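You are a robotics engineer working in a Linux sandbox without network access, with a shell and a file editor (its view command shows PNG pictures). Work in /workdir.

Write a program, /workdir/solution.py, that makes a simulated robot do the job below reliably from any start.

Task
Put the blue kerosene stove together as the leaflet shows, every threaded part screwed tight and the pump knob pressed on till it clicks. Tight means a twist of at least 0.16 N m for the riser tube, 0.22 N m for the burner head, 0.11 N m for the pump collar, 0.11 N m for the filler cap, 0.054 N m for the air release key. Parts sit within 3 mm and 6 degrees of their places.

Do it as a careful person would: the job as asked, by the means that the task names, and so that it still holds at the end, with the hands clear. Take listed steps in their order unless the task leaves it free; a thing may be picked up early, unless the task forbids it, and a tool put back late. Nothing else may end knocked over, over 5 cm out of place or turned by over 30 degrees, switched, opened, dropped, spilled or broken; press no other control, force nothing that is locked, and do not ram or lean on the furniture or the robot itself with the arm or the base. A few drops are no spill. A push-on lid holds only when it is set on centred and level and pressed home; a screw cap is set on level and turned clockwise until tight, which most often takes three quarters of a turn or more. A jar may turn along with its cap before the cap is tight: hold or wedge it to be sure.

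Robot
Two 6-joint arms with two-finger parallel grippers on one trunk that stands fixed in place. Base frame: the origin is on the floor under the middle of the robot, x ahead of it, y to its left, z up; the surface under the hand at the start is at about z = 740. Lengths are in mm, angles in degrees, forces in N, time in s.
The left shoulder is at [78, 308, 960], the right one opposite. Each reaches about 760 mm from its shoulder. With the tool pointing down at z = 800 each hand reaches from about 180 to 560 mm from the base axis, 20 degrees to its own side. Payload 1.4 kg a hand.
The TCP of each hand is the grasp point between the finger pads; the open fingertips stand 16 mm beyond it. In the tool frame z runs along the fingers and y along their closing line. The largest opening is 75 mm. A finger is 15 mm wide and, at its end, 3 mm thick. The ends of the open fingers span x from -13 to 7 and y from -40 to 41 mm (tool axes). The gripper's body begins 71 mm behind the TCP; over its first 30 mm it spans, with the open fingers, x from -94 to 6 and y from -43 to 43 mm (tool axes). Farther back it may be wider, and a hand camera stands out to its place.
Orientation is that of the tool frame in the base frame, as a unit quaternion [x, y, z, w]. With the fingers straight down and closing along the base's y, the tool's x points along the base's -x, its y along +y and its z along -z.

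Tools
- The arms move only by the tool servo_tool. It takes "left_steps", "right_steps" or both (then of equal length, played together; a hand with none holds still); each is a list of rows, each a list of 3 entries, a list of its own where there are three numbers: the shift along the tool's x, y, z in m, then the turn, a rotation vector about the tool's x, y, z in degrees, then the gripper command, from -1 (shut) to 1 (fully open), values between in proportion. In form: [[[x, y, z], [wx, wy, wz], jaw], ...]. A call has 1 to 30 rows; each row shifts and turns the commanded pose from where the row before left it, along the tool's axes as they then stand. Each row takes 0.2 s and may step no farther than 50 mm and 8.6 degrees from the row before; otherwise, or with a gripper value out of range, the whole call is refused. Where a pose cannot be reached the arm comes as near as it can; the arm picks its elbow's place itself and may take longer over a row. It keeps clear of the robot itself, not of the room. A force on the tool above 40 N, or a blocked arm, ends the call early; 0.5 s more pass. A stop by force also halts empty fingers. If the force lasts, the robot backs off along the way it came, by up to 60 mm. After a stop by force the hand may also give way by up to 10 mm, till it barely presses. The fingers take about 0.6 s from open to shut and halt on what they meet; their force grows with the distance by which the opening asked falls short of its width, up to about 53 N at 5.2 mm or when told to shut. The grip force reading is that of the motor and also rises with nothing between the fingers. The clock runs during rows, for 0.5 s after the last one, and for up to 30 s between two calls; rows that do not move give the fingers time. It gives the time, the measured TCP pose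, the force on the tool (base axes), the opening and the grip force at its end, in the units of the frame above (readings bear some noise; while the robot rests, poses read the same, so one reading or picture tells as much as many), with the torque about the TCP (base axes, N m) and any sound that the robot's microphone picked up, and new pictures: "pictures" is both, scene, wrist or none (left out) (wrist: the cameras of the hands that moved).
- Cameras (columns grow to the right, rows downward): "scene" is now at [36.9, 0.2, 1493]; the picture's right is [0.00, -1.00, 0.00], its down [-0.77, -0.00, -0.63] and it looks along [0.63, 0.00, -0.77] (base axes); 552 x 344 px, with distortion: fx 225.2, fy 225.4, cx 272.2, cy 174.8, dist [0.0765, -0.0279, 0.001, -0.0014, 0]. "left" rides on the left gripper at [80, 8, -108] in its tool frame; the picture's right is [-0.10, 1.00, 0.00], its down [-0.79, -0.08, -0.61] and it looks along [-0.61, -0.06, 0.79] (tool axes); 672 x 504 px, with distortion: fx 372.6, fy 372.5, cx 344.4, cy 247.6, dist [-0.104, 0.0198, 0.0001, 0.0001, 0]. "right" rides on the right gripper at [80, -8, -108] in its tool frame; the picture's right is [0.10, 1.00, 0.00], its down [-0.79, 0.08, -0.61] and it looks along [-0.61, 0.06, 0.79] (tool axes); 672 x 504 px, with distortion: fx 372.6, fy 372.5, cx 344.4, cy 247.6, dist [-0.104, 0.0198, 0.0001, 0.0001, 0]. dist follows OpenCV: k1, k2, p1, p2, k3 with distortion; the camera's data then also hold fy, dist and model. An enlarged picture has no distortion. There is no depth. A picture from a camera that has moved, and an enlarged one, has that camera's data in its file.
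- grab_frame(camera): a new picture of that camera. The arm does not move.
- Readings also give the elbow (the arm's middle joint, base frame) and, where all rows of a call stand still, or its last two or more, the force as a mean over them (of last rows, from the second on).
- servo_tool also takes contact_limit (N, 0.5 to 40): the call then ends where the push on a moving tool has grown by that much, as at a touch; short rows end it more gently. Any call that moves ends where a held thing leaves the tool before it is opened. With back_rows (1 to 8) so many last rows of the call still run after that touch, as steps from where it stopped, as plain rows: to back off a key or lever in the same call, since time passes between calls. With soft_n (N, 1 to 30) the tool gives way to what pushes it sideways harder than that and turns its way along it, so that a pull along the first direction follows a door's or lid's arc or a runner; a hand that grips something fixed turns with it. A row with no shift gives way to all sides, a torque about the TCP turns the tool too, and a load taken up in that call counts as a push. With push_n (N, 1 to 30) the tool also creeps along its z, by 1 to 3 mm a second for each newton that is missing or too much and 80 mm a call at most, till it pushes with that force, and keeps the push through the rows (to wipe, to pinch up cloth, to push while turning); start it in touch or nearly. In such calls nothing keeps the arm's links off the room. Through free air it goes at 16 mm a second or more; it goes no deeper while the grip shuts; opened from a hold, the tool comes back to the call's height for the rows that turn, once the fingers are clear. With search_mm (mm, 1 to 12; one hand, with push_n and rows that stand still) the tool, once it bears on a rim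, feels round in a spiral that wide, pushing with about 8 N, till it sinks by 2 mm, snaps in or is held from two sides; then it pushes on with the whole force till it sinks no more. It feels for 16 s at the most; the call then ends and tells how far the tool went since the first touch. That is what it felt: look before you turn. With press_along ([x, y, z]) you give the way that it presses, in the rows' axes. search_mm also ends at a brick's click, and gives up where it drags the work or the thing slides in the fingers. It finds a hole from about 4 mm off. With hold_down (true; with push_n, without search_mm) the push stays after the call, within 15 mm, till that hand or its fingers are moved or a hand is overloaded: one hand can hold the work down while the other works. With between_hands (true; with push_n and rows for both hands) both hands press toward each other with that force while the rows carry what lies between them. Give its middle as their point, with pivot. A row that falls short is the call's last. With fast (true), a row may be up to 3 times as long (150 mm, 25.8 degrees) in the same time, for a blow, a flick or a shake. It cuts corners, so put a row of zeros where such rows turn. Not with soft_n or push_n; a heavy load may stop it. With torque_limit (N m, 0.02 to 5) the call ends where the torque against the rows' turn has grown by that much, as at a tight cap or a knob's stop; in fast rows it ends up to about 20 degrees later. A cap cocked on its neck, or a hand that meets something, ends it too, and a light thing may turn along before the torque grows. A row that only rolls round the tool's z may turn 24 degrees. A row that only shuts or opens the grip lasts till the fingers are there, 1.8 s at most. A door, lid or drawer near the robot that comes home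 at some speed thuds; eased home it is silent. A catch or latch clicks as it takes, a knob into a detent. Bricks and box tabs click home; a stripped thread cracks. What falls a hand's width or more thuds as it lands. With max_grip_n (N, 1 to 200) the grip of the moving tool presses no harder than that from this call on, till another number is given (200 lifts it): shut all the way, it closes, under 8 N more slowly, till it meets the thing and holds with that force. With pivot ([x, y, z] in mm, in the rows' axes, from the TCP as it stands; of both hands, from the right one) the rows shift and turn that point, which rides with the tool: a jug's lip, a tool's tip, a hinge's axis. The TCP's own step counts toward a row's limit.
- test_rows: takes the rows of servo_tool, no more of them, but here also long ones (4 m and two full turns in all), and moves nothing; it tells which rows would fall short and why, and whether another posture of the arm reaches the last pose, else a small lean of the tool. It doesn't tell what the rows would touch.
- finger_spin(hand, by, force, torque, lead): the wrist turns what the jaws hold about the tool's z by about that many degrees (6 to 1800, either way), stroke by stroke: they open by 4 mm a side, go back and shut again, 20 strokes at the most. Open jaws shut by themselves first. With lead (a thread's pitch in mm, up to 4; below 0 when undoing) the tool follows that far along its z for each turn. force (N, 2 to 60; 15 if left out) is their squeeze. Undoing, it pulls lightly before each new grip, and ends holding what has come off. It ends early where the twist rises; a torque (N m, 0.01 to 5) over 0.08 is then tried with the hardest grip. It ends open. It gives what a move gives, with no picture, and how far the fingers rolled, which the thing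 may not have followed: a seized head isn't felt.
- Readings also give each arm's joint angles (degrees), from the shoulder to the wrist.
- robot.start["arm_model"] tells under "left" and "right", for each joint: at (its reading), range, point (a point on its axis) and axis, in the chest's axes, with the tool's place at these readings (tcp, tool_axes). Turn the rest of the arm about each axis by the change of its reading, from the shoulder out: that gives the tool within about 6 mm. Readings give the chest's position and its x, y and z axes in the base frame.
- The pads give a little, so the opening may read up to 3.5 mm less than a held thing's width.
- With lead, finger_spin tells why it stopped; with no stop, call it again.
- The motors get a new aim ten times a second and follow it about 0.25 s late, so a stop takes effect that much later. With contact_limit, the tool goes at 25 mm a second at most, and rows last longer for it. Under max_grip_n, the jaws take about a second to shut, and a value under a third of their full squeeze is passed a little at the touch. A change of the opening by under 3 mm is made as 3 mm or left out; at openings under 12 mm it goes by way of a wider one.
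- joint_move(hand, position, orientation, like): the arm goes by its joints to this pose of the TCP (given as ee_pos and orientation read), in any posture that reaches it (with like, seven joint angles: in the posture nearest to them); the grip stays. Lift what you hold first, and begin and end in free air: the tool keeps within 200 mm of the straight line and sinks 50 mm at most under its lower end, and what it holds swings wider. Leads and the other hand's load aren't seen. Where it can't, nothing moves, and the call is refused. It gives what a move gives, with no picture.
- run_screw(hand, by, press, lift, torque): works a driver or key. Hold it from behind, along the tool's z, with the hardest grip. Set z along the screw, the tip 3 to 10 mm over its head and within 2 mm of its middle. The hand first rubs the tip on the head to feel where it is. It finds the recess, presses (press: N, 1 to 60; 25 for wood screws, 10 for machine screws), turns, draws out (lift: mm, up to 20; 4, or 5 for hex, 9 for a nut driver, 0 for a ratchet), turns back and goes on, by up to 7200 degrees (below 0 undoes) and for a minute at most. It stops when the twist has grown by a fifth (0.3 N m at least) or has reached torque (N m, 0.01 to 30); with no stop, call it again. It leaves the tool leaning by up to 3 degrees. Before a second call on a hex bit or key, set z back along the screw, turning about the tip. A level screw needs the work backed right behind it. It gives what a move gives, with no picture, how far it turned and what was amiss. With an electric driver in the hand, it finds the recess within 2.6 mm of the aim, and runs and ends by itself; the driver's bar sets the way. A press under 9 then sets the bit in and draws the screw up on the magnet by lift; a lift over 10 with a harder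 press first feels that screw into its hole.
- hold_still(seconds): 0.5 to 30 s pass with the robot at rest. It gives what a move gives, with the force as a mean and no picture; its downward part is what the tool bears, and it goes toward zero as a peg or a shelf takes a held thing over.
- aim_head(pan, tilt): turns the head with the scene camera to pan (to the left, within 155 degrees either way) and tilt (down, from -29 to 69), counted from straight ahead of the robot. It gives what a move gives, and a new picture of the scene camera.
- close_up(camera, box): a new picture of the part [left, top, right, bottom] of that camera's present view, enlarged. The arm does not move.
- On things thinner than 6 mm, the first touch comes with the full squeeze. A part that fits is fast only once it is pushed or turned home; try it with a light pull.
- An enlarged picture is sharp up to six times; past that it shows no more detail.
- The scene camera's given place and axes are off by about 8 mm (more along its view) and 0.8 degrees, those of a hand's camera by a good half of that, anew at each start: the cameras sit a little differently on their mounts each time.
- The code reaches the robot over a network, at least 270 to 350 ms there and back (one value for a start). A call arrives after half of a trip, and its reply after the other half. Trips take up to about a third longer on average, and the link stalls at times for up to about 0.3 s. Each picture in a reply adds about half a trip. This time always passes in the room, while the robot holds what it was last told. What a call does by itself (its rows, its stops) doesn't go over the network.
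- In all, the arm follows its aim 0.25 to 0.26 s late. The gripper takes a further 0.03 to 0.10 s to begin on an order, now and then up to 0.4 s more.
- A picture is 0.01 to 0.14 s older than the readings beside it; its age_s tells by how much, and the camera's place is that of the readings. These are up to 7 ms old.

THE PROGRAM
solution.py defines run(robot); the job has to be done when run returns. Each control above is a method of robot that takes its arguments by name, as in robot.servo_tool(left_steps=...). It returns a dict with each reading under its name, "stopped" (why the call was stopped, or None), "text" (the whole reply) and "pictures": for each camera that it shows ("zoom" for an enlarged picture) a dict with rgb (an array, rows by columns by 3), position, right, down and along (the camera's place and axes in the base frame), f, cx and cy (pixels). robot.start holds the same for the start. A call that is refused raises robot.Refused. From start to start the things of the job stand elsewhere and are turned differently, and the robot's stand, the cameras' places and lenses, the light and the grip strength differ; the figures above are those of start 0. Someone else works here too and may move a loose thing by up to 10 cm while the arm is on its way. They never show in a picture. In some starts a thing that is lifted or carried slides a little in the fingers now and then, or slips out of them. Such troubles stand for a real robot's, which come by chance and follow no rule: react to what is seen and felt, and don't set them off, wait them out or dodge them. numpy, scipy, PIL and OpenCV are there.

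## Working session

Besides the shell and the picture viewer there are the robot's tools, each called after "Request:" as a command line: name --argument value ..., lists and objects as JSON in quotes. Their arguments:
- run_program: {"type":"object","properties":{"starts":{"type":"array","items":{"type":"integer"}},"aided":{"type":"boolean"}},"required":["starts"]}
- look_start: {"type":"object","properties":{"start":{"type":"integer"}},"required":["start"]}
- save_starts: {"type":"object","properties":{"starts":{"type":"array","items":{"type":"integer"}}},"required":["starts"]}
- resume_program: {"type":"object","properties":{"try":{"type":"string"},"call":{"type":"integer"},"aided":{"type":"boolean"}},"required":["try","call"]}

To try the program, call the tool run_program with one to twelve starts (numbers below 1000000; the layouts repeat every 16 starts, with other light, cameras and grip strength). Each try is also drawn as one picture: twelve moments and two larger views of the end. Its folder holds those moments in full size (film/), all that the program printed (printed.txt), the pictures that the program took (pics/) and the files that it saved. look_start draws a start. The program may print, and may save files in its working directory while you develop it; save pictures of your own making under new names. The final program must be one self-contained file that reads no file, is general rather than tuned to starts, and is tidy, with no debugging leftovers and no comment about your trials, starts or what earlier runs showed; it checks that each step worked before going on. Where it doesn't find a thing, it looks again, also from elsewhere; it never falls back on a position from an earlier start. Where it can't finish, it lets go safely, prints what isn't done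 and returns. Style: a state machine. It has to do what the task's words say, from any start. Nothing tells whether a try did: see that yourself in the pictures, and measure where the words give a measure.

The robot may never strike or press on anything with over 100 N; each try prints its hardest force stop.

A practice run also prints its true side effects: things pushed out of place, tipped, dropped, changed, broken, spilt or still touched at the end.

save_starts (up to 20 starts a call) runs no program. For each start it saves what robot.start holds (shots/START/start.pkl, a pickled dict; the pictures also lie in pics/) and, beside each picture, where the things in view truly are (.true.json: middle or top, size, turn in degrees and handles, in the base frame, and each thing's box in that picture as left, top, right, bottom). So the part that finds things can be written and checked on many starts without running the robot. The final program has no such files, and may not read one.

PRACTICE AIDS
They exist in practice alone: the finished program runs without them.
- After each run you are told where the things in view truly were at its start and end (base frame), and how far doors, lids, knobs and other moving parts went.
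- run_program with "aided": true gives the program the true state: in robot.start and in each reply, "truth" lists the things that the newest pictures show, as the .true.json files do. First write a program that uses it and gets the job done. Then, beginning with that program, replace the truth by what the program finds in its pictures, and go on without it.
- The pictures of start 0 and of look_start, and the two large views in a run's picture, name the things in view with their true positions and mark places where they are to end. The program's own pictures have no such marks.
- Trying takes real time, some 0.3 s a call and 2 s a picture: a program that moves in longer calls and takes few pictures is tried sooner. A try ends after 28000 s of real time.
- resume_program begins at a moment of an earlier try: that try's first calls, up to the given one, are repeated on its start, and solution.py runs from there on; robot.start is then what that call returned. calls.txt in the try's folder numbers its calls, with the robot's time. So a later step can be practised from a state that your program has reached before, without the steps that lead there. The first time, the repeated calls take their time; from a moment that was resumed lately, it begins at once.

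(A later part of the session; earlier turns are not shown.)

```bash
cd /workdir && cat src/j_skills.py src/k_fitting.py
```

```text
from i_plans import *


# ---------------------------------------------------------------------------
# Taking, putting down and hauling
# ---------------------------------------------------------------------------

def sight_rack(bench, view):
    return bench.sight(bench.rack, [view], 6) or bench.find_rack([view], bench.rack.place) and bench.sight(bench.rack, [view])


def sight_before_grasp(grasp):
    """Go before the part and look at it; False if it has moved so far that the grasp must be chosen anew."""
    hand, part, planned = grasp.hand, grasp.thing, grasp.tool
    bench = hand.bench
    hand.travel(grasp.before(grasp.back), grasp.jaw)
    view = hand.look()
    if part.carrier is bench.rack:
        found = sight_rack(bench, view)
    else:
        found = part in bench.refresh(view, part)
        if found and part.kind in (RING, KEY):
            bench.align(view, part)
        found = found and bench.sight(part, [view])
    if not found:
        if part.carrier is None:
            bench.forget(part)
        raise Trouble(f'the {part.kind.name} is not where it was')
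    change = twist_between(planned, grasp.tool)
    DEV.say('before', hand.side, part.kind.name, grasp.pitch, hand.joints[5], change)  # dev
    return norm(change[:3]) < 20 and norm(change[3:]) < 15 and hand.reaches(grasp.tool)


def has_hold(hand, width):
    return max(width - 4.5, 2) < hand.width < width + 2.5


def check_hold(hand, width):
    if not has_hold(hand, width):
        raise Trouble(f'the fingers stand at {hand.width} mm instead of {width}')


def take(grasp, error=np.eye(4), lift=True):
    """Close in on a part and grip it; error carries the grasp from where it is believed to where it is tried."""
    hand, part, goal = grasp.hand, grasp.thing, error @ grasp.tool
    rise = grasp.lifted[:3, 3] - grasp.tool[:3, 3]
    hand.follow(hand.line(goal @ pose((14 - grasp.back) * UP), 8))
    hand.place_at(goal, PINCH, 2.0, 10)
    hand.shut()
    DEV.say('shut', hand.width, hand.miss(goal, PINCH), DEV.truth(part.kind.name, apply(inverse(hand.bench.tank.frame), part.place)[:2]))  # dev
    check_hold(hand, grasp.width)
    slip = twist_between(pose(PINCH), inverse(hand.frame) @ goal @ pose(PINCH)) * vec(1, 0, 1, 0, 1, 0)
    part.local, part.carrier = nudged(inverse(grasp.local), slip, PINCH), hand
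    if lift:
        hand.go(shifted(hand.frame, rise), step=12)
        check_hold(hand, grasp.width)


def withdraw(hand, distance=50.0):
    """Back away from what stands between the open fingers."""
    ways = (shifted(hand.frame, distance * UP), hand.frame @ pose(-distance * UP))
    hand.go(next((tool for tool in ways if hand.reaches(tool)), ways[-1]), step=14)


def put_down(grasp, spot):
    hand, part = grasp.hand, grasp.thing
    hand.travel(shifted(spot, 35 * UP) @ inverse(part.local))
    check_hold(hand, grasp.width)
    hand.press(hand.line(shifted(spot, 8 * UP) @ inverse(part.local), 12)
               + hand.line(shifted(spot, -2 * UP) @ inverse(part.local), 4, start=shifted(spot, 8 * UP) @ inverse(part.local)), 1.0)
    part.set(standing([*part.place[:2], yaw_of(part.frame)]))
    hand.let_go(grasp.width + 20)
    withdraw(hand, grasp.back - 5)
    DEV.say('put', part.kind.name, part.place, DEV.truth(part.kind.name))  # dev


def set_aside(grasp):
    """Put a held part down wherever there is room."""
    hand, part = grasp.hand, grasp.thing
    for spot in free_spots(hand.bench, part, hand, np.zeros((0, 4)))[:60:3]:
        goal = landing(hand, part, spot, part.local, grasp.width)
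        if goal is not None:
            return put_down(grasp, goal)
    raise Trouble(f'there is no room for the {part.kind.name}')


def play_together(orders_of, jaw=None):
    counts = np.max([hand.row_counts(orders) for hand, orders in orders_of.items()], 0)
    return play_rows({hand: hand.rows(orders, jaw, counts) for hand, orders in orders_of.items()})


def grip_tank(bench, haul):
    list(haul.grips)[1].park()
    for hand, local in haul.grips.items():
        hand.travel(bench.tank.frame @ local @ pose(-45 * UP), 45)
        tank = hand.locate_tank([hand.look()])
        if norm(bench.tank.place - haul.at(0)[:3, 3]) > 15:
            raise Trouble('the tank is not where it was')
        hand.place_at(tank @ local, PINCH, 2.5, 12)
    play_together({hand: [hand.order] * 2 for hand in haul.grips}, 0)
    DEV.say('tank grips', [hand.width for hand in haul.grips])  # dev
    for hand, width in zip(haul.grips, (16.7, 22)):
        check_hold(hand, width)


def drag_tank(bench, haul):
    """Slide the tank along its way with both hands, each pulling as hard as it must to keep up.

    The right hand, high up on the drum, lifts as it pulls, so that the tank does not tip.
    """
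    grips = {hand: inverse(haul.at(0)) @ hand.frame for hand in haul.grips}
    forces = {hand: vec(0, 0, 1 if hand.sign > 0 else 5) for hand in grips}

    def tool(hand, part):
        return shifted(haul.tool(hand, grips[hand], part), 2 * UP)
    done = 0.0
    for step in range(24):
        misses = {hand: hand.miss(tool(hand, done), PINCH) for hand in grips}
        worst = max(norm(miss) for miss in misses.values())
        if min(hand.width for hand in grips) < 8 or done == 1 and (worst < 8 or step > 16):
            break
        ahead = min(1, done + np.clip(60 - 2 * worst, 0, min(48, 12 + 12 * step)) / haul.length)
        orders = {}
        for hand, force in forces.items():
            force += 0.7 * hand.force_for(misses[hand])
            force[:2] *= min(1, (8 if hand.sign > 0 else 12) / (norm(force[:2]) + 1e-9))
            force[2] = np.clip(force[2], -2 if hand.sign > 0 else 0.8 * norm(force[:2]), 14)
            path = [hand.joints_for(tool(hand, part)) for part in np.linspace(done, ahead, 5)[1:]]
            orders[hand] = [joints + hand.sag + hand.load_for(joints, force) for joints in path]
        going = play_together(orders)
        DEV.say('drag', float(ahead), list(forces.values()), list(misses.values()), DEV.truth('tank'))  # dev
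        if not going:
            break
        done = ahead
    play_together({hand: np.linspace(hand.order, hand.joints_for(shifted(hand.frame, -2 * UP)) + hand.sag, 5)[1:]
                   for hand in grips})
    held = [hand.frame @ inverse(haul.tool(hand, grip, done)) @ haul.at(done) for hand, grip in grips.items() if hand.width > 8]
    bench.tank.loosen(10, 4, held[0] if held else None)


def release_tank(left, right):
    play_together({hand: [hand.joints + hand.sag] * 3 for hand in (left, right)}, 50)
    withdraw(left, 60)
    left.park()
    withdraw(right, 60)
from j_skills import *


# ---------------------------------------------------------------------------
# Fitting a held part to the stove
# ---------------------------------------------------------------------------

SEARCH_PATTERN = 1.3 * np.array([(0, 0), (0, 1), (0, -1), (0.9, 0.5), (-0.9, -0.5), (-0.9, 0.5), (0.9, -0.5),
                                 (0, 2), (0, -2), (1.7, 0), (-1.7, 0), (0, 0)])
SIGHT_BIAS = 1.1
RUN_UP = 2.5
LEAD_IN, THREAD_PITCH, THREAD_LENGTH = 4.0, 1.0, 3.5
SPARE_TURNS = 1100
# Twists at the wrist (N m): the most that a free part and the arm's friction take in long and in short strokes,
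# and what proves a part tight at once.
STROKE_TWIST, STEP_TWIST, SURE_TWIST = 0.5, 0.4, 0.72
COLLAR_DEPTH, ROD_PLAY = 12.0, 9.0
ROLL_STIFFNESS = STIFFNESS[5] / 1000


class Fitting:
    """The work of one hand on one part at its seat; goal is where the part has to go, as last measured.

    A part is set down tipped and a little short of its mate, so that its low edge dips in; a shove then takes it
    to where that edge catches, and there it is stood upright.
    """

    def __init__(self, grasp, seat, engaged=None, turned=0.0):
        self.hand, self.part, self.width, self.seat = grasp.hand, grasp.thing, grasp.width, seat
        self.bench, self.name = self.hand.bench, seat.kind.name
        self.grip = self.taken = self.part.local
        goals = seatings(self.hand, self.part, seat, self.grip, self.width)
        if not goals:
            raise Trouble(f'the seat of the {self.name} is out of reach')
        self.goal = goals[len(goals) // 2 if seat.threaded else 0]
        step = seat.kind.period or 15
        span = min(15 * (len(goals) - 1), 210) // step * step
        first = -15 * (len(goals) // 2 - (len(goals) - 1 - span // 15) // 2)
        if engaged is not None:
            first += wrap(yaw_of(engaged) - yaw_of(self.goal))
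            self.goal = flat_pose(engaged[:3, 3], yaw_of(engaged))
        self.sweep, self.lag, self.tight = (first, first + span), 0 * UP, False
        self.turned, self.reached = turned, 0.0
        self.push = 1.5 if self.part.kind.height > 80 else 2.5
        self.choose_tip()

    def choose_tip(self):
        """Settle which edge of the part is the low one, and by how much it is tipped."""
        hand, seat = self.hand, self.seat
        inward = heading(hand.base - self.goal[:3, 3])
        if seat.kind is LEG:
            inward -= wrap(inward - yaw_of(self.goal) - 45, 90)
        posts, outline = self.bench.posts([self.part]), hand.outline(self.width)
        for self.tip, side in ((seat.tip, 0), (seat.tip, 180), (0.6 * seat.tip, 0), (0.6 * seat.tip, 180), (0, 0)):
            self.low = toward(inward + side)
            tools = [self.tool(seat.entry + height, tip=self.tip) for height in (-4, 0, HOVER)]
            if all(hand.reaches(tool, 1) for tool in tools) and hand.gap(tools[1], outline, posts) > 4:
                break
        self.way = self.low if seat.peg else -self.low
        DEV.say('tip', self.tip, side, self.low, hand.joints_for(tools[1]), self.sweep)  # dev

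    def tool(self, height, turned=0.0, aside=0 * UP, tip=0.0):
        """The tool's pose with the part at a height above its seat."""
        frame = shifted(self.goal @ flat_pose(height * UP, -turned), aside)
        return nudged(frame, np.r_[0, 0, 0, tip * np.cross(UP, self.low)]) @ inverse(self.grip)

    @property
    def foot(self):
        return apply(self.hand.frame, self.grip[:3, 3])

    @property
    def offset(self):
        """Where the part's foot is, counted from its seat."""
        return self.foot - self.goal[:3, 3]

    @property
    def astray(self):
        return norm(self.offset[:2]) > 6.5

    @property
    def angle(self):
        """How far the hand has turned clockwise from the goal."""
        middle = sum(self.sweep) / 2
        return middle + wrap(yaw_of(self.goal) - yaw_of(self.hand.frame @ self.grip) - middle)

    @property
    def twist(self):
        return (self.hand.order - self.hand.joints)[5] * ROLL_STIFFNESS

    def note(self, word):  # dev
        DEV.say(word, self.offset, lean_of(self.hand.frame @ self.grip), self.hand.width, DEV.truth(self.name, self.seat.local[:2, 3]))  # dev

    def hover_pose(self, height, tip):
        """Pegs wait beside their holes, against whose darkness their ends would not show."""
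        across = unit(np.cross(UP, self.tool(height)[:3, 0]))
        places = [self.tool(height + HOVER, aside=side * 20 * self.seat.peg * across, tip=tip) for side in (1, -1, 0)]
        outline, posts = self.hand.outline(self.width, self.part.kind, self.grip), self.bench.posts([self.part])
        return next((tool for tool in places if self.hand.reaches(tool) and self.hand.gap(tool, outline, posts) > 9),
                    places[-1])

    def rising(self, height):
        """The tool's pose straight above where it is, with the part no lower than height."""
        return shifted(self.hand.frame, max(height - self.offset[2], 0) * UP)

    def measure(self):
        """Find the part and the tank in the same pictures."""
        hand, tank = self.hand, self.bench.tank
        check_hold(hand, self.width)
        wide, near = hand.look(), hand.look(self.part.place + 5 * UP, 1.8 if self.part.kind.reach > 45 else 2.2)
        if not hand.inspect([wide, near], self.taken):
            raise Trouble(f'the {self.name} does not show in the fingers')
        self.grip, yaw = self.part.local, yaw_of(self.goal) - yaw_of(tank.frame)
        seat = hand.locate_tank([wide, near]) @ flat_pose(self.seat.local[:3, 3], yaw)
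        self.goal = shifted(seat, SIGHT_BIAS * unit((self.foot - apply(hand.frame @ inverse(wide.tool), wide.eye)) * (1, 1, 0)))
        self.note('measured')  # dev

    def lift_for(self, joints, height):
        """The shoulder's turn that lifts the part by height."""
        return math.degrees(height / -joint_twists(self.hand.base, joints, self.foot)[0][1, 2])

    def poise(self, height, aside, tip):
        """Aim the part from above, so that the shoulder alone can set it down; returns the joints for that."""
        hand, target = self.hand, self.goal[:3, 3] + aside + height * UP
        joints, lifted = hand.joints_for(self.tool(height, 0, aside, tip)), self.rising(height + 10)
        above = joints - SHOULDER_ONLY * self.lift_for(joints, 10)
        hand.follow(hand.line(lifted, 6) + hand.line(hand.tool_for(above), 8, 3, lifted)[:-1] + [above])
        for tolerance in (0.12, 0.17, 0.22, 0.3):
            above = hand.fine_joints(self.grip[:3, 3], target)
            above[1] = above[1] - self.lift_for(above, 9) if self.offset[2] < height + 4.5 else hand.joints[1]
            hand.point_wrist(above)
            joints = hand.fine_joints(self.grip[:3, 3], target)
            DEV.say('  wrist', (joints - hand.joints)[3:5], self.offset[2] - height)  # dev
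            if norm((joints - hand.joints) * WRIST_ONLY) < tolerance and self.offset[2] > height + 2:
                break
        return joints

    def shove(self, play):
        """Urge the part along its way, harder and harder; False if it slides on instead of catching.

        A mate that has play goes along for that far.
        """
        hand, start = self.hand, self.offset
        rest = hand.order - hand.way * hand.friction * WRIST_ONLY
        for force in self.push * vec(0.4, 0.8, 1.25, 1.8, 2.3, 2.8):
            hand.urge(rest, force * self.way, 0.2 * self.push * np.cross(UP, self.way))
            moved = self.offset - start
            DEV.say('  shove', force, moved @ self.way, moved @ np.cross(UP, self.way), moved[2], DEV.truth(self.name, self.seat.local[:2, 3]))  # dev
            if moved @ self.way > RUN_UP + 8 + play:
                return False
            if moved[2] < -2 or not play and force > 1.5 * self.push and moved @ self.way > 2.2:
                break
        return True

    def lower(self, height, force):
        self.hand.press(self.hand.line(self.tool(height), 3.5, 2), force)
        self.note(f' lower {height:.0f} {force}')  # dev

    def try_entry(self, height, aside, tip):
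        """One try at getting the part into its mate; True if it has gone in."""
        self.hand.land(self.poise(height, aside - RUN_UP * bool(tip) * self.way, tip), self.push)
        self.note(' landed')  # dev
        landed, play = self.offset[2], ROD_PLAY * (height > self.seat.entry)
        if landed > height - (5.5 if tip else 2.5) and not (tip and self.shove(play)):
            return False
        if self.seat.threaded and height == self.seat.entry:
            depth, inside = LEAD_IN + 2, max(landed - 2.2, height - 3.3)
        else:
            depth, inside = min(height, 10), height - 0.55 * min(height, 10)
        self.lower(height - depth, self.push)
        DEV.hook('verdict', self, self.offset[2] < inside and not self.astray)  # dev
        return self.offset[2] < inside and not self.astray and (self.seat.kind is not KNOB or self.press_home())

    def enter(self, height, tip):
        """Find the way in at the height where the part meets its mate."""
        for count, (along, across) in enumerate(SEARCH_PATTERN):
            if count % 4 == 3:
                self.hand.go(self.rising(height + 12), step=6)
                self.hand.go(self.hover_pose(height + 12 * (height > self.seat.entry), tip), step=10)
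                self.measure()
            check_hold(self.hand, self.width)
            DEV.say('try', count)  # dev
            if self.try_entry(height, along * self.way + across * np.cross(UP, self.way), tip):
                self.goal = shifted(self.goal, self.offset * (1, 1, 0))
                return
        self.hand.go(self.rising(self.seat.clear + HOVER), step=8)
        raise Trouble(f'the {self.name} does not go in')

    def sink(self, end, force):
        """Lower the part along its mate; stops where it no longer follows."""
        start = self.offset[2]
        for height in np.linspace(start, end, int(max(start - end, 0) / 14) + 2)[1:]:
            self.lower(height, force)
            if self.offset[2] > height + 3:
                self.hand.stir(0.5 * self.push)
                self.note(' stirred')  # dev
            if self.offset[2] > height + 6:
                break

    def slide_down(self, end, enough, force):
        self.sink(end, force)
        if self.offset[2] > enough or self.astray:
            self.hand.go(self.rising(self.seat.clear + HOVER), step=8)
            raise Trouble(f'the {self.name} does not slide down')

    def insert(self):
        """Bring the part from the air into its mate: to its seat, or to the start of its thread."""
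        seat = self.seat
        self.hand.travel(self.hover_pose(seat.clear, self.tip))
        self.measure()
        DEV.hook('trials', self)  # dev
        if seat.kind is COLLAR:
            self.enter(seat.clear - COLLAR_DEPTH, self.tip)
            self.slide_down(seat.entry + 12, seat.entry + 18, 0)
            self.measure()
        self.enter(seat.entry, self.tip)
        if not seat.threaded and seat.kind is not KNOB:
            self.slide_down(0, seat.drop, 1.5)

    def press_home(self):
        """Press down, harder and harder, till the part snaps in."""
        hand = self.hand
        joints, rest, hand.sounds = hand.joints, hand.order, ''
        for force in range(6, 43, 6):
            going = hand.send(hand.rows([rest + hand.load_for(joints, (less - force) * UP) for less in (4.5, 3, 1.5, 0)]))
            self.note(f' press {force:.0f} {hand.reply[hand.side + "_wrist_force"]}')  # dev
            snapped = 'snap' in hand.sounds or 'click' in hand.sounds
            if DEV.option('press_on', self, False) and going: continue  # dev
            if snapped or not going or norm(self.offset[:2]) > 7 + 0.2 * force:
                break
        hand.send(hand.rows(np.linspace(hand.order, hand.joints + hand.sag, 6)[1:]))
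        self.note(' eased')  # dev
        return snapped

    def arc(self, height, start, end, lag=0 * UP):
        """Joints for a turn about the part, slowing down at its end so that the arm does not swing past."""
        steps = np.r_[0, np.ones(int(abs(end - start) / 21)), 0.6, 0.3, 0.1]
        angles = start + (end - start) * np.cumsum(steps) / steps.sum()
        return [self.hand.joints_for(self.tool(height, angle) @ pose(-lag)) for angle in angles]

    def regrip_rows(self, height):
        """Rows that open the hand, take it back as far as its sweep and the part's flats allow, and shut it."""
        hand, step = self.hand, self.part.kind.period or 1
        self.reached -= max((self.reached - self.sweep[0] + 1) // step, 0) * step
        back = hand.orders(self.arc(height, self.angle, self.reached, self.lag)[1:])
        rows = hand.rows([hand.joints + hand.sag]) + hand.rows([hand.order], min(2 * self.part.kind.radius + 16, OPEN))
        return rows + hand.rows(back + back[-1:], fast=True) + hand.rows([hand.order], 0)

    def check_grip(self):
        if self.hand.width < max(self.width - 4.5, 2):
            raise Trouble(f'the fingers have lost the {self.name}')

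    def stroke(self, height, most):
        """Turn the part on with a light grip, a new one if the sweep is used up; True if it went freely."""
        hand, again = self.hand, self.reached > self.sweep[1] - 20
        rows = self.regrip_rows(height) if again else []
        start, self.reached = self.reached, min(self.sweep[1], self.reached + most)
        forth = self.arc(height, start, self.reached)
        orders = [order + hand.load_for(order, -UP) for order in hand.orders(forth[1:], forth[0])]
        going = hand.send(rows + hand.rows(orders, fast=True), fast=True, max_grip_n=self.seat.squeeze)
        self.reached = self.reached if going else self.angle
        self.turned += max(self.reached - start, 10)
        self.note(f' stroke {self.turned:.0f} h {height:.1f} tw {self.twist:.2f} lag {self.lag.round(1)}')  # dev
        self.check_grip()
        free = going and self.twist < STROKE_TWIST and hand.width < self.width + 1.2
        if free and again:
            miss = twist_between(np.eye(4), inverse(self.tool(height, self.reached)) @ hand.frame)[:3]
            self.lag = np.clip(self.lag + 0.6 * miss * (1, 0, 1), -5, 5)
        return free

    def stands_twist(self, height):
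        """Turn the part on in short steps with the hardest grip; True once it stands far more twist than it needs."""
        hand, resisted = self.hand, 0
        hand.send(self.regrip_rows(height), fast=True, max_grip_n=200)
        self.check_grip()
        for count in range(30):
            start, late = self.angle, self.turned - self.seat.turns
            goal = self.tool(height, start + (7 if late < 80 else 14))
            going = hand.send(hand.rows(hand.orders([hand.joints_for(goal)]) * 2))
            self.reached, self.turned = self.angle, self.turned + max(self.angle - start, 3)
            self.note(f' twist {self.twist:.2f} at {self.turned:.0f}')  # dev
            resisted = resisted + 1 if self.twist > STEP_TWIST else 0
            if not going or self.twist > SURE_TWIST or resisted >= (2 if late > 25 else 4):
                return True
            if not resisted and (self.reached > self.sweep[1] - 14 or count and late < -40):
                break
        return False

    def screw(self):
        """Turn the part down its thread, in long strokes till it is nearly home and then in short ones.

        The key's wing forces the fingers apart once it is tight; they must not slide past its corners.
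        """
        def sunk():
            return min(self.turned / 360 * THREAD_PITCH, THREAD_LENGTH)
        top, free = self.offset[2] + sunk(), not self.turned
        self.hand_over()
        while not self.tight:
            left = self.seat.turns - 10 - self.turned
            if left < -SPARE_TURNS:
                raise Trouble(f'the {self.name} does not get tight')
            if self.seat.kind is KEY:
                self.stroke(top - sunk(), 62)
                self.tight = self.hand.width > self.width + 1.2
            elif free and left > 15:
                free = self.stroke(top - sunk(), left)
            else:
                self.tight, free = self.stands_twist(top - sunk()), True

    def hand_over(self):
        """From now on the part counts as a piece of the stove."""
        if self.part.carrier is self.hand:
            yaw = yaw_of(self.hand.frame @ self.grip) - yaw_of(self.bench.tank.frame)
            self.part.local, self.part.carrier = flat_pose(self.seat.local[:3, 3], yaw), self.bench.tank

    def release(self):
        hand, part = self.hand, self.part
        DEV.hook('wreck', self)  # dev
        self.hand_over()
        if self.seat.threaded:
            part.local = flat_pose(part.local[:3, 3], yaw_of(hand.frame @ self.grip) - yaw_of(self.bench.tank.frame))
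        hand.let_go(max(self.width, 2 * part.kind.radius * bool(self.seat.threaded)) + 14)
        withdraw(hand, 45)
        hand.send(hand.rows([hand.order] * 2, OPEN), max_grip_n=200)


def seen_on_stove(hand, part):
    """The part's pose in the tank's frame as the hand's camera shows it, or None."""
    bench, kind = hand.bench, part.kind
    wide, near = hand.look(), hand.look(apply(part.frame, kind.middle), 1.5 if kind.reach > 45 else 2.2)
    tank = bench.sight_tank([wide, near])
    if not tank:
        return None
    drift = tank.frame @ inverse(bench.tank.frame)
    others = wide.gripper + [(shapes, drift @ frame) for shapes, frame in bench.bodies([part])]
    fits = []
    yaws = {RISER: (20, -20), KEY: (30, -30, 60, -60, 90)}.get(kind, ())
    lean = 0.7 if kind is LEG else 2
    for height, yaw in [(0, 0)] + [(0, yaw) for yaw in yaws] + [(8, 0)]:
        guess = tank.frame @ part.local @ flat_pose(height * UP, yaw)
        fits.append(fit_body([wide, near], kind.shapes, guess, [1, 1, 3, lean, lean, 12], 6, TABLE, others))
        DEV.say('SITS', kind.name, twist_between(part.local, inverse(tank.frame) @ fits[-1].frame), fits[-1].support, fits[-1].count, DEV.truth(kind.name, part.local[:2, 3]))  # dev
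        if fits[-1].support > 0.75:
            break
    fit = max(fits, key=lambda fit: fit.support + 0.1 * (fit is fits[0]))
    return inverse(tank.frame) @ fit.frame if fit.support > 0.55 else None
```

```bash
cd /workdir && cat src/l_job.py; cat xp3.py; cat devtap.py; cat build.py
```

```text
from k_fitting import *


# ---------------------------------------------------------------------------
# The job, as a state machine: each state does one step and returns the next state
# ---------------------------------------------------------------------------

SEATS = [Seat(RISER, pose(29.6 * UP), 9, 6, turns=1440, squeeze=22),
         Seat(CUP, pose(75.2 * UP), 11.7, 10),
         Seat(HEAD, pose(78 * UP), 9, 6, turns=1455, squeeze=15),
         Seat(INNER_CAP, pose(111.5 * UP), 12.3, 6),
         Seat(OUTER_CAP, pose(111.5 * UP), 6.8, 4, peg=True, clear=18),
         *(Seat(LEG, SOCKETS[index] @ pose(-33.8 * UP), 33.8, 9, peg=True, drop=22) for index in (2, 0, 1)),
         Seat(RING, pose(153.4 * UP), 10.5, 0),
         Seat(FILLER_CAP, pose(NECK - 12 * UP), 12, 5, turns=1080, squeeze=23),
         Seat(KEY, pose(NECK + 4.8 * UP), 7.2, 7, turns=1080, squeeze=14),
         Seat(PLUNGER, pose(BARREL - 62 * UP), 62, 8, peg=True, drop=25),
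         Seat(COLLAR, pose(BARREL - 11 * UP), 11, 6, turns=1080, squeeze=23, clear=49),
         Seat(KNOB, pose(BARREL + 29 * UP), 9, 10)]
LOOKOUTS = [vec(x, y, TABLE) for y in (60, 260, 460) for x in (330, 580)]
MOST_STATES, MOST_SETBACKS = 400, 6


class Job:
    def __init__(self, robot):
        self.robot, self.bench = robot, Bench(robot)
        self.left, self.right = self.hands = [Hand(robot, side, self.bench) for side in SIDES]
        self.seats = list(SEATS)
        self.stage = self.survey
        self.haul = self.grasp = self.fitting = None
        self.setbacks = self.relays = self.hauls = 0
        self.laid_out = []

    def run(self):
        state = self.stage
        for _ in range(MOST_STATES):
            DEV.say('STATE', state.__name__)  # dev
            try:
                state = state()
            except (Trouble, self.robot.Refused, np.linalg.LinAlgError) as trouble:
                print(f'Setback: {trouble}')
                DEV.say('SETBACK', repr(trouble)[:200])  # dev
                self.setbacks += 1
                state = self.recover if self.setbacks <= MOST_SETBACKS else None
            if state is None:
                return

    @property
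    def seat(self):
        return self.seats[0]

    @property
    def variation(self):
        """After a setback, a part is gripped a little higher or lower."""
        return pose((0, 3, 0, -3)[self.setbacks % 4] * UP)

    def parts_for(self, seat):
        if seat.kind is LEG:
            return [leg for leg in self.bench.legs if leg.carrier is self.bench.rack]
        return [part for kind, part in self.bench.parts.items() if kind is seat.kind]

    def fitter_of(self, part):
        return self.left if part.kind is RING else self.right

    def use(self, hand):
        """Get the other hand out of this one's way."""
        for other in self.hands:
            if other is not hand:
                other.park()
        return hand

    def look_round(self, hand, views):
        """Look at the tank from several places; returns how often it showed."""
        point, count = apply(self.bench.tank.frame, TANK.middle), 0
        for view in views:
            if self.use(hand).visit(point, *view):
                view = hand.look()
                count += bool(self.bench.sight_tank([view]))
                if self.hauls:
                    self.bench.refresh(view)
        return count

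    def relay(self, part, taker, keep_off=np.zeros((0, 4))):
        """Move a part to a place from where the taker can use it; False if there is no way to."""
        for _ in range(4):
            plan = relay_plan(self.hands, part, taker, keep_off)
            if not plan:
                return False
            self.grasp = plan[0]
            self.use(self.grasp.hand)
            if sight_before_grasp(self.grasp):
                take(self.grasp, self.variation)
                put_down(*plan)
                return True
        raise Trouble(f'the {part.kind.name} does not stay in its place')

    def survey(self):
        """Find the things on the table with the head's camera."""
        for hand in self.hands:
            hand.jump(hand.parking)
        for aim in HEAD_AIMS:
            self.bench.survey(aim)
            if self.bench.rack and len(self.bench.loose) == len(LOOSE_KINDS):
                break
        if not self.bench.tank or not self.bench.rack:
            raise Trouble('the tank or the rack is not in sight')
        self.stage = self.calibrate
        return self.stage

    def calibrate(self):
        """Learn where each hand's fingers and camera truly are."""
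        before = self.bench.tank.frame
        for hand in self.hands:
            for across in (300, 380, 220):
                self.use(hand).travel(pose((330, hand.sign * across, 985), tool_axes(0)), 50)
                if hand.find_fingers(hand.look()):
                    break
            if not self.look_round(hand, ((330, 0), (300, -hand.sign * 50))):
                raise Trouble(f'the tank does not show to the {hand.side} hand')
        self.bench.realign(before)
        if self.use(self.left).visit(apply(self.bench.rack.frame, 40 * UP), 330):
            sight_rack(self.bench, self.left.look())
        self.stage = self.clear_way
        return self.stage

    def clear_way(self):
        """Plan the tank's way to where both hands can work on it, and take away what stands there."""
        plan = haul_plan(self.bench, *self.hands)
        if not plan:
            self.look_round(self.left, ((300, 40), (300, -40)))
            raise Trouble('there is no way to bring the tank within reach')
        self.haul, in_way = plan
        DEV.say('haul', self.haul.at(1)[:2, 3], self.haul.bow, [part.kind.name for part in in_way])  # dev
        for part in sorted(in_way, key=lambda part: norm(part.place - self.right.base)):
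            if any(self.relay(part, taker, self.haul.swept) for taker in (self.fitter_of(part), self.left)):
                return self.clear_way
        return self.move_tank

    def move_tank(self):
        grip_tank(self.bench, self.haul)
        self.hauls += 1
        drag_tank(self.bench, self.haul)
        release_tank(*self.hands)
        for hand in self.hands[::-1]:
            self.look_round(hand, ((270, -80), (250, 0, 0, 10), (270, 80)))
        DEV.say('tank', self.bench.tank.place, yaw_of(self.bench.tank.frame), DEV.truth('tank'), [self.can_work_at(seat) for seat in self.seats])  # dev
        if not all(map(self.can_work_at, self.seats)) and self.hauls < 4:
            return self.clear_way
        self.stage = self.lay_out
        return self.stage

    def can_work_at(self, seat):
        """Whether the tank stands so that a hand can reach this seat with its part."""
        if seat.kind in (LEG, PLUNGER):
            return any(grasp_for_seat(self.hands, part, seat) for part in self.parts_for(seat))
        part = Thing(seat.kind, np.eye(4))
        ways = (Grasp(self.fitter_of(part), part, *seat.kind.holds[0], pitch) for pitch in seat.pitches)
        return any(seatings(grasp.hand, part, seat, inverse(grasp.local), grasp.width) for grasp in ways)

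    def lay_out(self):
        """While the stove is low, bring near the parts that no hand could take straight to their seats."""
        for seat in self.seats:
            for part in self.parts_for(seat):
                if part.carrier is None and part.kind is not RING and part not in self.laid_out:
                    self.laid_out.append(part)
                    if not grasp_for_seat(self.hands, part, seat) and self.relay(part, self.right):
                        return self.lay_out
        self.stage = self.fetch
        return self.stage

    def fetch(self):
        """Pick up the next part."""
        if not self.seats:
            return None
        DEV.say('=====', self.seat.kind.name)  # dev
        parts = self.parts_for(self.seat)
        if not parts:
            return self.search
        grasp = next(filter(None, (grasp_for_seat(self.hands, part, self.seat) for part in parts)), None)
        if not grasp:
            self.relays += 1
            if parts[0].carrier or self.relays > 4 or not self.relay(parts[0], self.fitter_of(parts[0])):
                raise Trouble(f'the {self.seat.kind.name} is out of reach')
            return self.fetch
        self.grasp = grasp
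        self.use(grasp.hand)
        if not sight_before_grasp(grasp):
            return self.fetch
        take(grasp, self.variation)
        return self.insert

    def insert(self):
        self.fitting = Fitting(self.grasp, self.seat)
        self.fitting.insert()
        self.stage = self.check
        return self.screw if self.seat.threaded else self.release

    def screw(self):
        self.fitting.screw()
        return self.release

    def release(self):
        self.fitting.release()
        return self.check

    def check(self):
        """See that the part sits in its place. The plunger's bright rod does not show well; it was felt to the bottom."""
        hand, part, seat = self.fitting.hand, self.fitting.part, self.seat
        point, seen = apply(part.frame, part.kind.middle), None
        if seat.kind is PLUNGER:
            return self.tick_off
        for view in (None, (230, -50, 0, 15), (230, 50, 0, 15)):
            if view is None or hand.visit(point, *view):
                found = seen_on_stove(hand, part)
                seen = seen if found is None else found
                if found is not None and self.in_place(found):
                    break
        self.stage = self.fetch
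        if seen is None:
            self.bench.forget(part)
            raise Trouble(f'the {part.kind.name} is not on the stove')
        if not self.in_place(seen) or seat.threaded and not self.fitting.tight:
            part.local = seen
            return self.take_again
        return self.tick_off

    def tick_off(self):
        self.seats.pop(0)
        self.setbacks, self.relays, self.stage = 0, 0, self.fetch
        return self.stage

    def in_place(self, frame):
        miss = frame[:3, 3] - self.seat.local[:3, 3]
        return norm(miss[:2]) < 3 and miss[2] < (8 if self.seat.kind is LEG else 3) and lean_of(frame) < 6

    def take_again(self):
        """Grip a part that is on the stove but not home, to screw it on or to set it in anew."""
        hand, part, seat = self.fitting.hand, self.fitting.part, self.seat
        self.setbacks += 1
        self.grasp = grasp_for_seat([hand], part, seat, (self.grasp.pitch,))
        if not self.grasp or self.setbacks > MOST_SETBACKS:
            return None
        hand.travel(self.grasp.before(self.grasp.back), self.grasp.jaw)
        error = hand.locate_tank([hand.look()]) @ inverse(self.bench.tank.frame)
        engaged = error @ part.frame
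        take(self.grasp, error, lift=not seat.threaded)
        if not seat.threaded:
            return self.insert
        self.fitting = Fitting(self.grasp, seat, engaged, self.fitting.turned)
        self.stage = self.check
        return self.screw

    def search(self):
        """Look for the part that is wanted next, with the head's camera and then with the hands'."""
        kind, bench = self.seat.kind, self.bench
        if kind in LOOSE_KINDS:
            for hand in self.hands:
                hand.park()
            for aim in HEAD_AIMS[:3]:
                if kind in bench.survey(aim):
                    return self.fetch
            for hand in self.hands if kind in (RING, FILLER_CAP) else self.hands[::-1]:
                for point in LOOKOUTS:
                    if self.use(hand).visit(point * (1, hand.sign, 1), 330):
                        bench.discover(hand.look(), kind)
                    if kind in bench.parts:
                        return self.fetch
        raise Trouble(f'the {kind.name} is nowhere in sight')

    def recover(self):
        """After a setback, get the hands into a known state and take up the stage again."""
        for hand in self.hands:
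            part = hand.held
            if part and has_hold(hand, self.grasp.width):
                if self.stage == self.fetch and (part.kind not in LOOSE_KINDS or self.setbacks % 2):
                    return self.insert
                set_aside(self.grasp)
            elif part:
                self.bench.forget(part)
            if hand.jaw == 0:
                hand.let_go(hand.width + 22)
                withdraw(hand)
            hand.send(hand.rows([hand.order]), max_grip_n=200)
        return self.stage

    def finish(self):
        """Leave the hands empty and clear of the work, and tell what is not done."""
        for hand in self.hands:
            try:
                if hand.held and has_hold(hand, self.grasp.width):
                    set_aside(self.grasp)
                if hand.jaw == 0:
                    hand.let_go(hand.width + 22)
                    withdraw(hand)
                hand.park()
            except (Trouble, self.robot.Refused) as trouble:
                print(f'The {hand.side} hand could not be parked: {trouble}')
        if self.seats:
            print('Not done: ' + ', '.join(seat.kind.name for seat in self.seats))
        else:
            print('The stove is put together.')


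def run(robot):
    robot = DEV.begin(robot)  # dev
    job = Job(robot)
    DEV.hook('job', job)  # dev
    job.run()
    job.finish()
import traceback, devlog, os
GROUPS=[SEATS[:5],SEATS[5:9],SEATS[9:11],SEATS[11:]]
def verdict(f,v):
    t=DEV.truth(f.name,f.seat.local[:2,3])
    ok=t!='-' and norm(t[1]-f.seat.local[:2,3])<2.5 and t[2]<f.seat.local[2,3]+f.seat.entry-1.2
    DEV.say(' VERDICT',f.name,bool(v),'truly',bool(ok))
def run(robot):
    devlog.Log.limit=2500 if 'mock' not in os.getcwd() else 4000; robot=DEV.begin(robot); job=Job(robot)
    DEV.hooks.update(verdict=verdict)
    for _ in range(4):
        try:
            try: job.run()
            except Exception: DEV.say(traceback.format_exc())
            job.finish()
        except devlog.Cut: DEV.say('CUT'); break
        except Exception: DEV.say(traceback.format_exc())
        if not job.seats or job.stage not in (job.fetch,job.check): break
        bad=next(g for g in GROUPS if job.seat in g); DEV.say('SKIP',job.seat.kind.name)
        job.seats=[s for s in job.seats if s not in bad]; job.setbacks=job.relays=0; job.stage=job.fetch
"development taps; every use in src ends with '# dev'"
import os, numpy as np
np.set_printoptions(precision=1,suppress=True,linewidth=200)
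def fmt(a):
    if isinstance(a,np.ndarray): return '['+' '.join(fmt(x) for x in a)+']'
    if isinstance(a,(float,np.floating)): return (f'{a:.2f}' if abs(a)<1 else f'{a:.1f}').replace('0.','.',1 if abs(a)<1 else 0)
    if isinstance(a,(list,tuple)): return '('+' '.join(fmt(x) for x in a)+')'
    return str(a)
class Dev:
    robot=None; f=None; start=0
    def begin(s,robot):
        from devlog import Log
        s.robot=Log(robot); s.robot.say=s.say; s.f=open('dev.txt','w'); s.start=int(os.getcwd().split('start')[-1].split('_')[0]); return s.robot
    def say(s,*a):
        if s.f: s.f.write(f"{s.robot.last.get('time_s',0):.0f}s c{s.robot.calls} p{s.robot._n} "+' '.join(fmt(x) for x in a)+'\n'); s.f.flush()
        else: print(*(fmt(x) for x in a))
    hooks={}
    def hook(s,name,*a):
        if name in s.hooks: s.hooks[name](*a)
    def option(s,name,f,v): return s.hooks[name](f,v) if name in s.hooks else v
    def view(s,v,bench,hand=None):
        if s.robot: s.robot.note('view',frame=v.frame,tool=hand and v.tool,width=hand and hand.width,side=hand and hand.side,things=[(t.kind.name,t.frame) for t in bench.things])
    def truth(s,name,near=None):
        "true (x, y, foot z, top z, yaw, tilt) in the true tank's frame"
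        T={}
        for t in s.robot.last.get('truth',()): T.setdefault(t['name'],[]).append(t)
        s.tank=T.get('stove tank',[getattr(s,'tank',None)])[0]
        L=T.get({'leg':'stove leg','tank':'stove tank'}.get(name,name))
        if not L or not s.tank: return '-'
        a=np.radians(s.tank['yaw']); R=np.array([[np.cos(a),np.sin(a)],[-np.sin(a),np.cos(a)]])
        if name=='tank': return 'T',np.array(s.tank['centre'][:2])-68.3*R[0],s.tank['yaw'],s.tank['tilt']
        L=[('T',R@(np.array(t['centre'][:2])-s.tank['centre'][:2])+[68.3,0],t['foot_top_z'][0]-740,t['foot_top_z'][1]-740,(t['yaw']-s.tank['yaw']+180)%360-180,t['tilt']) for t in L]
        return L if near is None else min(L,key=lambda t:np.linalg.norm(t[1]-near))
DEV=Dev()
"python3 build.py [final] : src/*.py -> solution.py"
import sys,glob,re
final='final' in sys.argv
out=[] if final else ["import sys; sys.path.insert(0,'/workdir')\n"]
for f in sorted(glob.glob('/workdir/src/*.py')):
    L=[l for l in open(f) if not re.match(r'from [a-z]_\w+ import \*',l) and not(final and l.rstrip().endswith('# dev'))]
    out.append(''.join(L).strip('\n')+'\n\n\n')
if len(sys.argv)>1 and not final: out.append(open(sys.argv[1]).read())
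s=re.sub(r'\n{4,}','\n\n\n',''.join(out)).rstrip()+'\n'
s=re.sub(r'\n\n\n(    def |    @)',r'\n\n\1',s)
open('/workdir/solution.py','w').write(s); compile(s,'solution.py','exec'); print(s.count('\n'),'lines')
```

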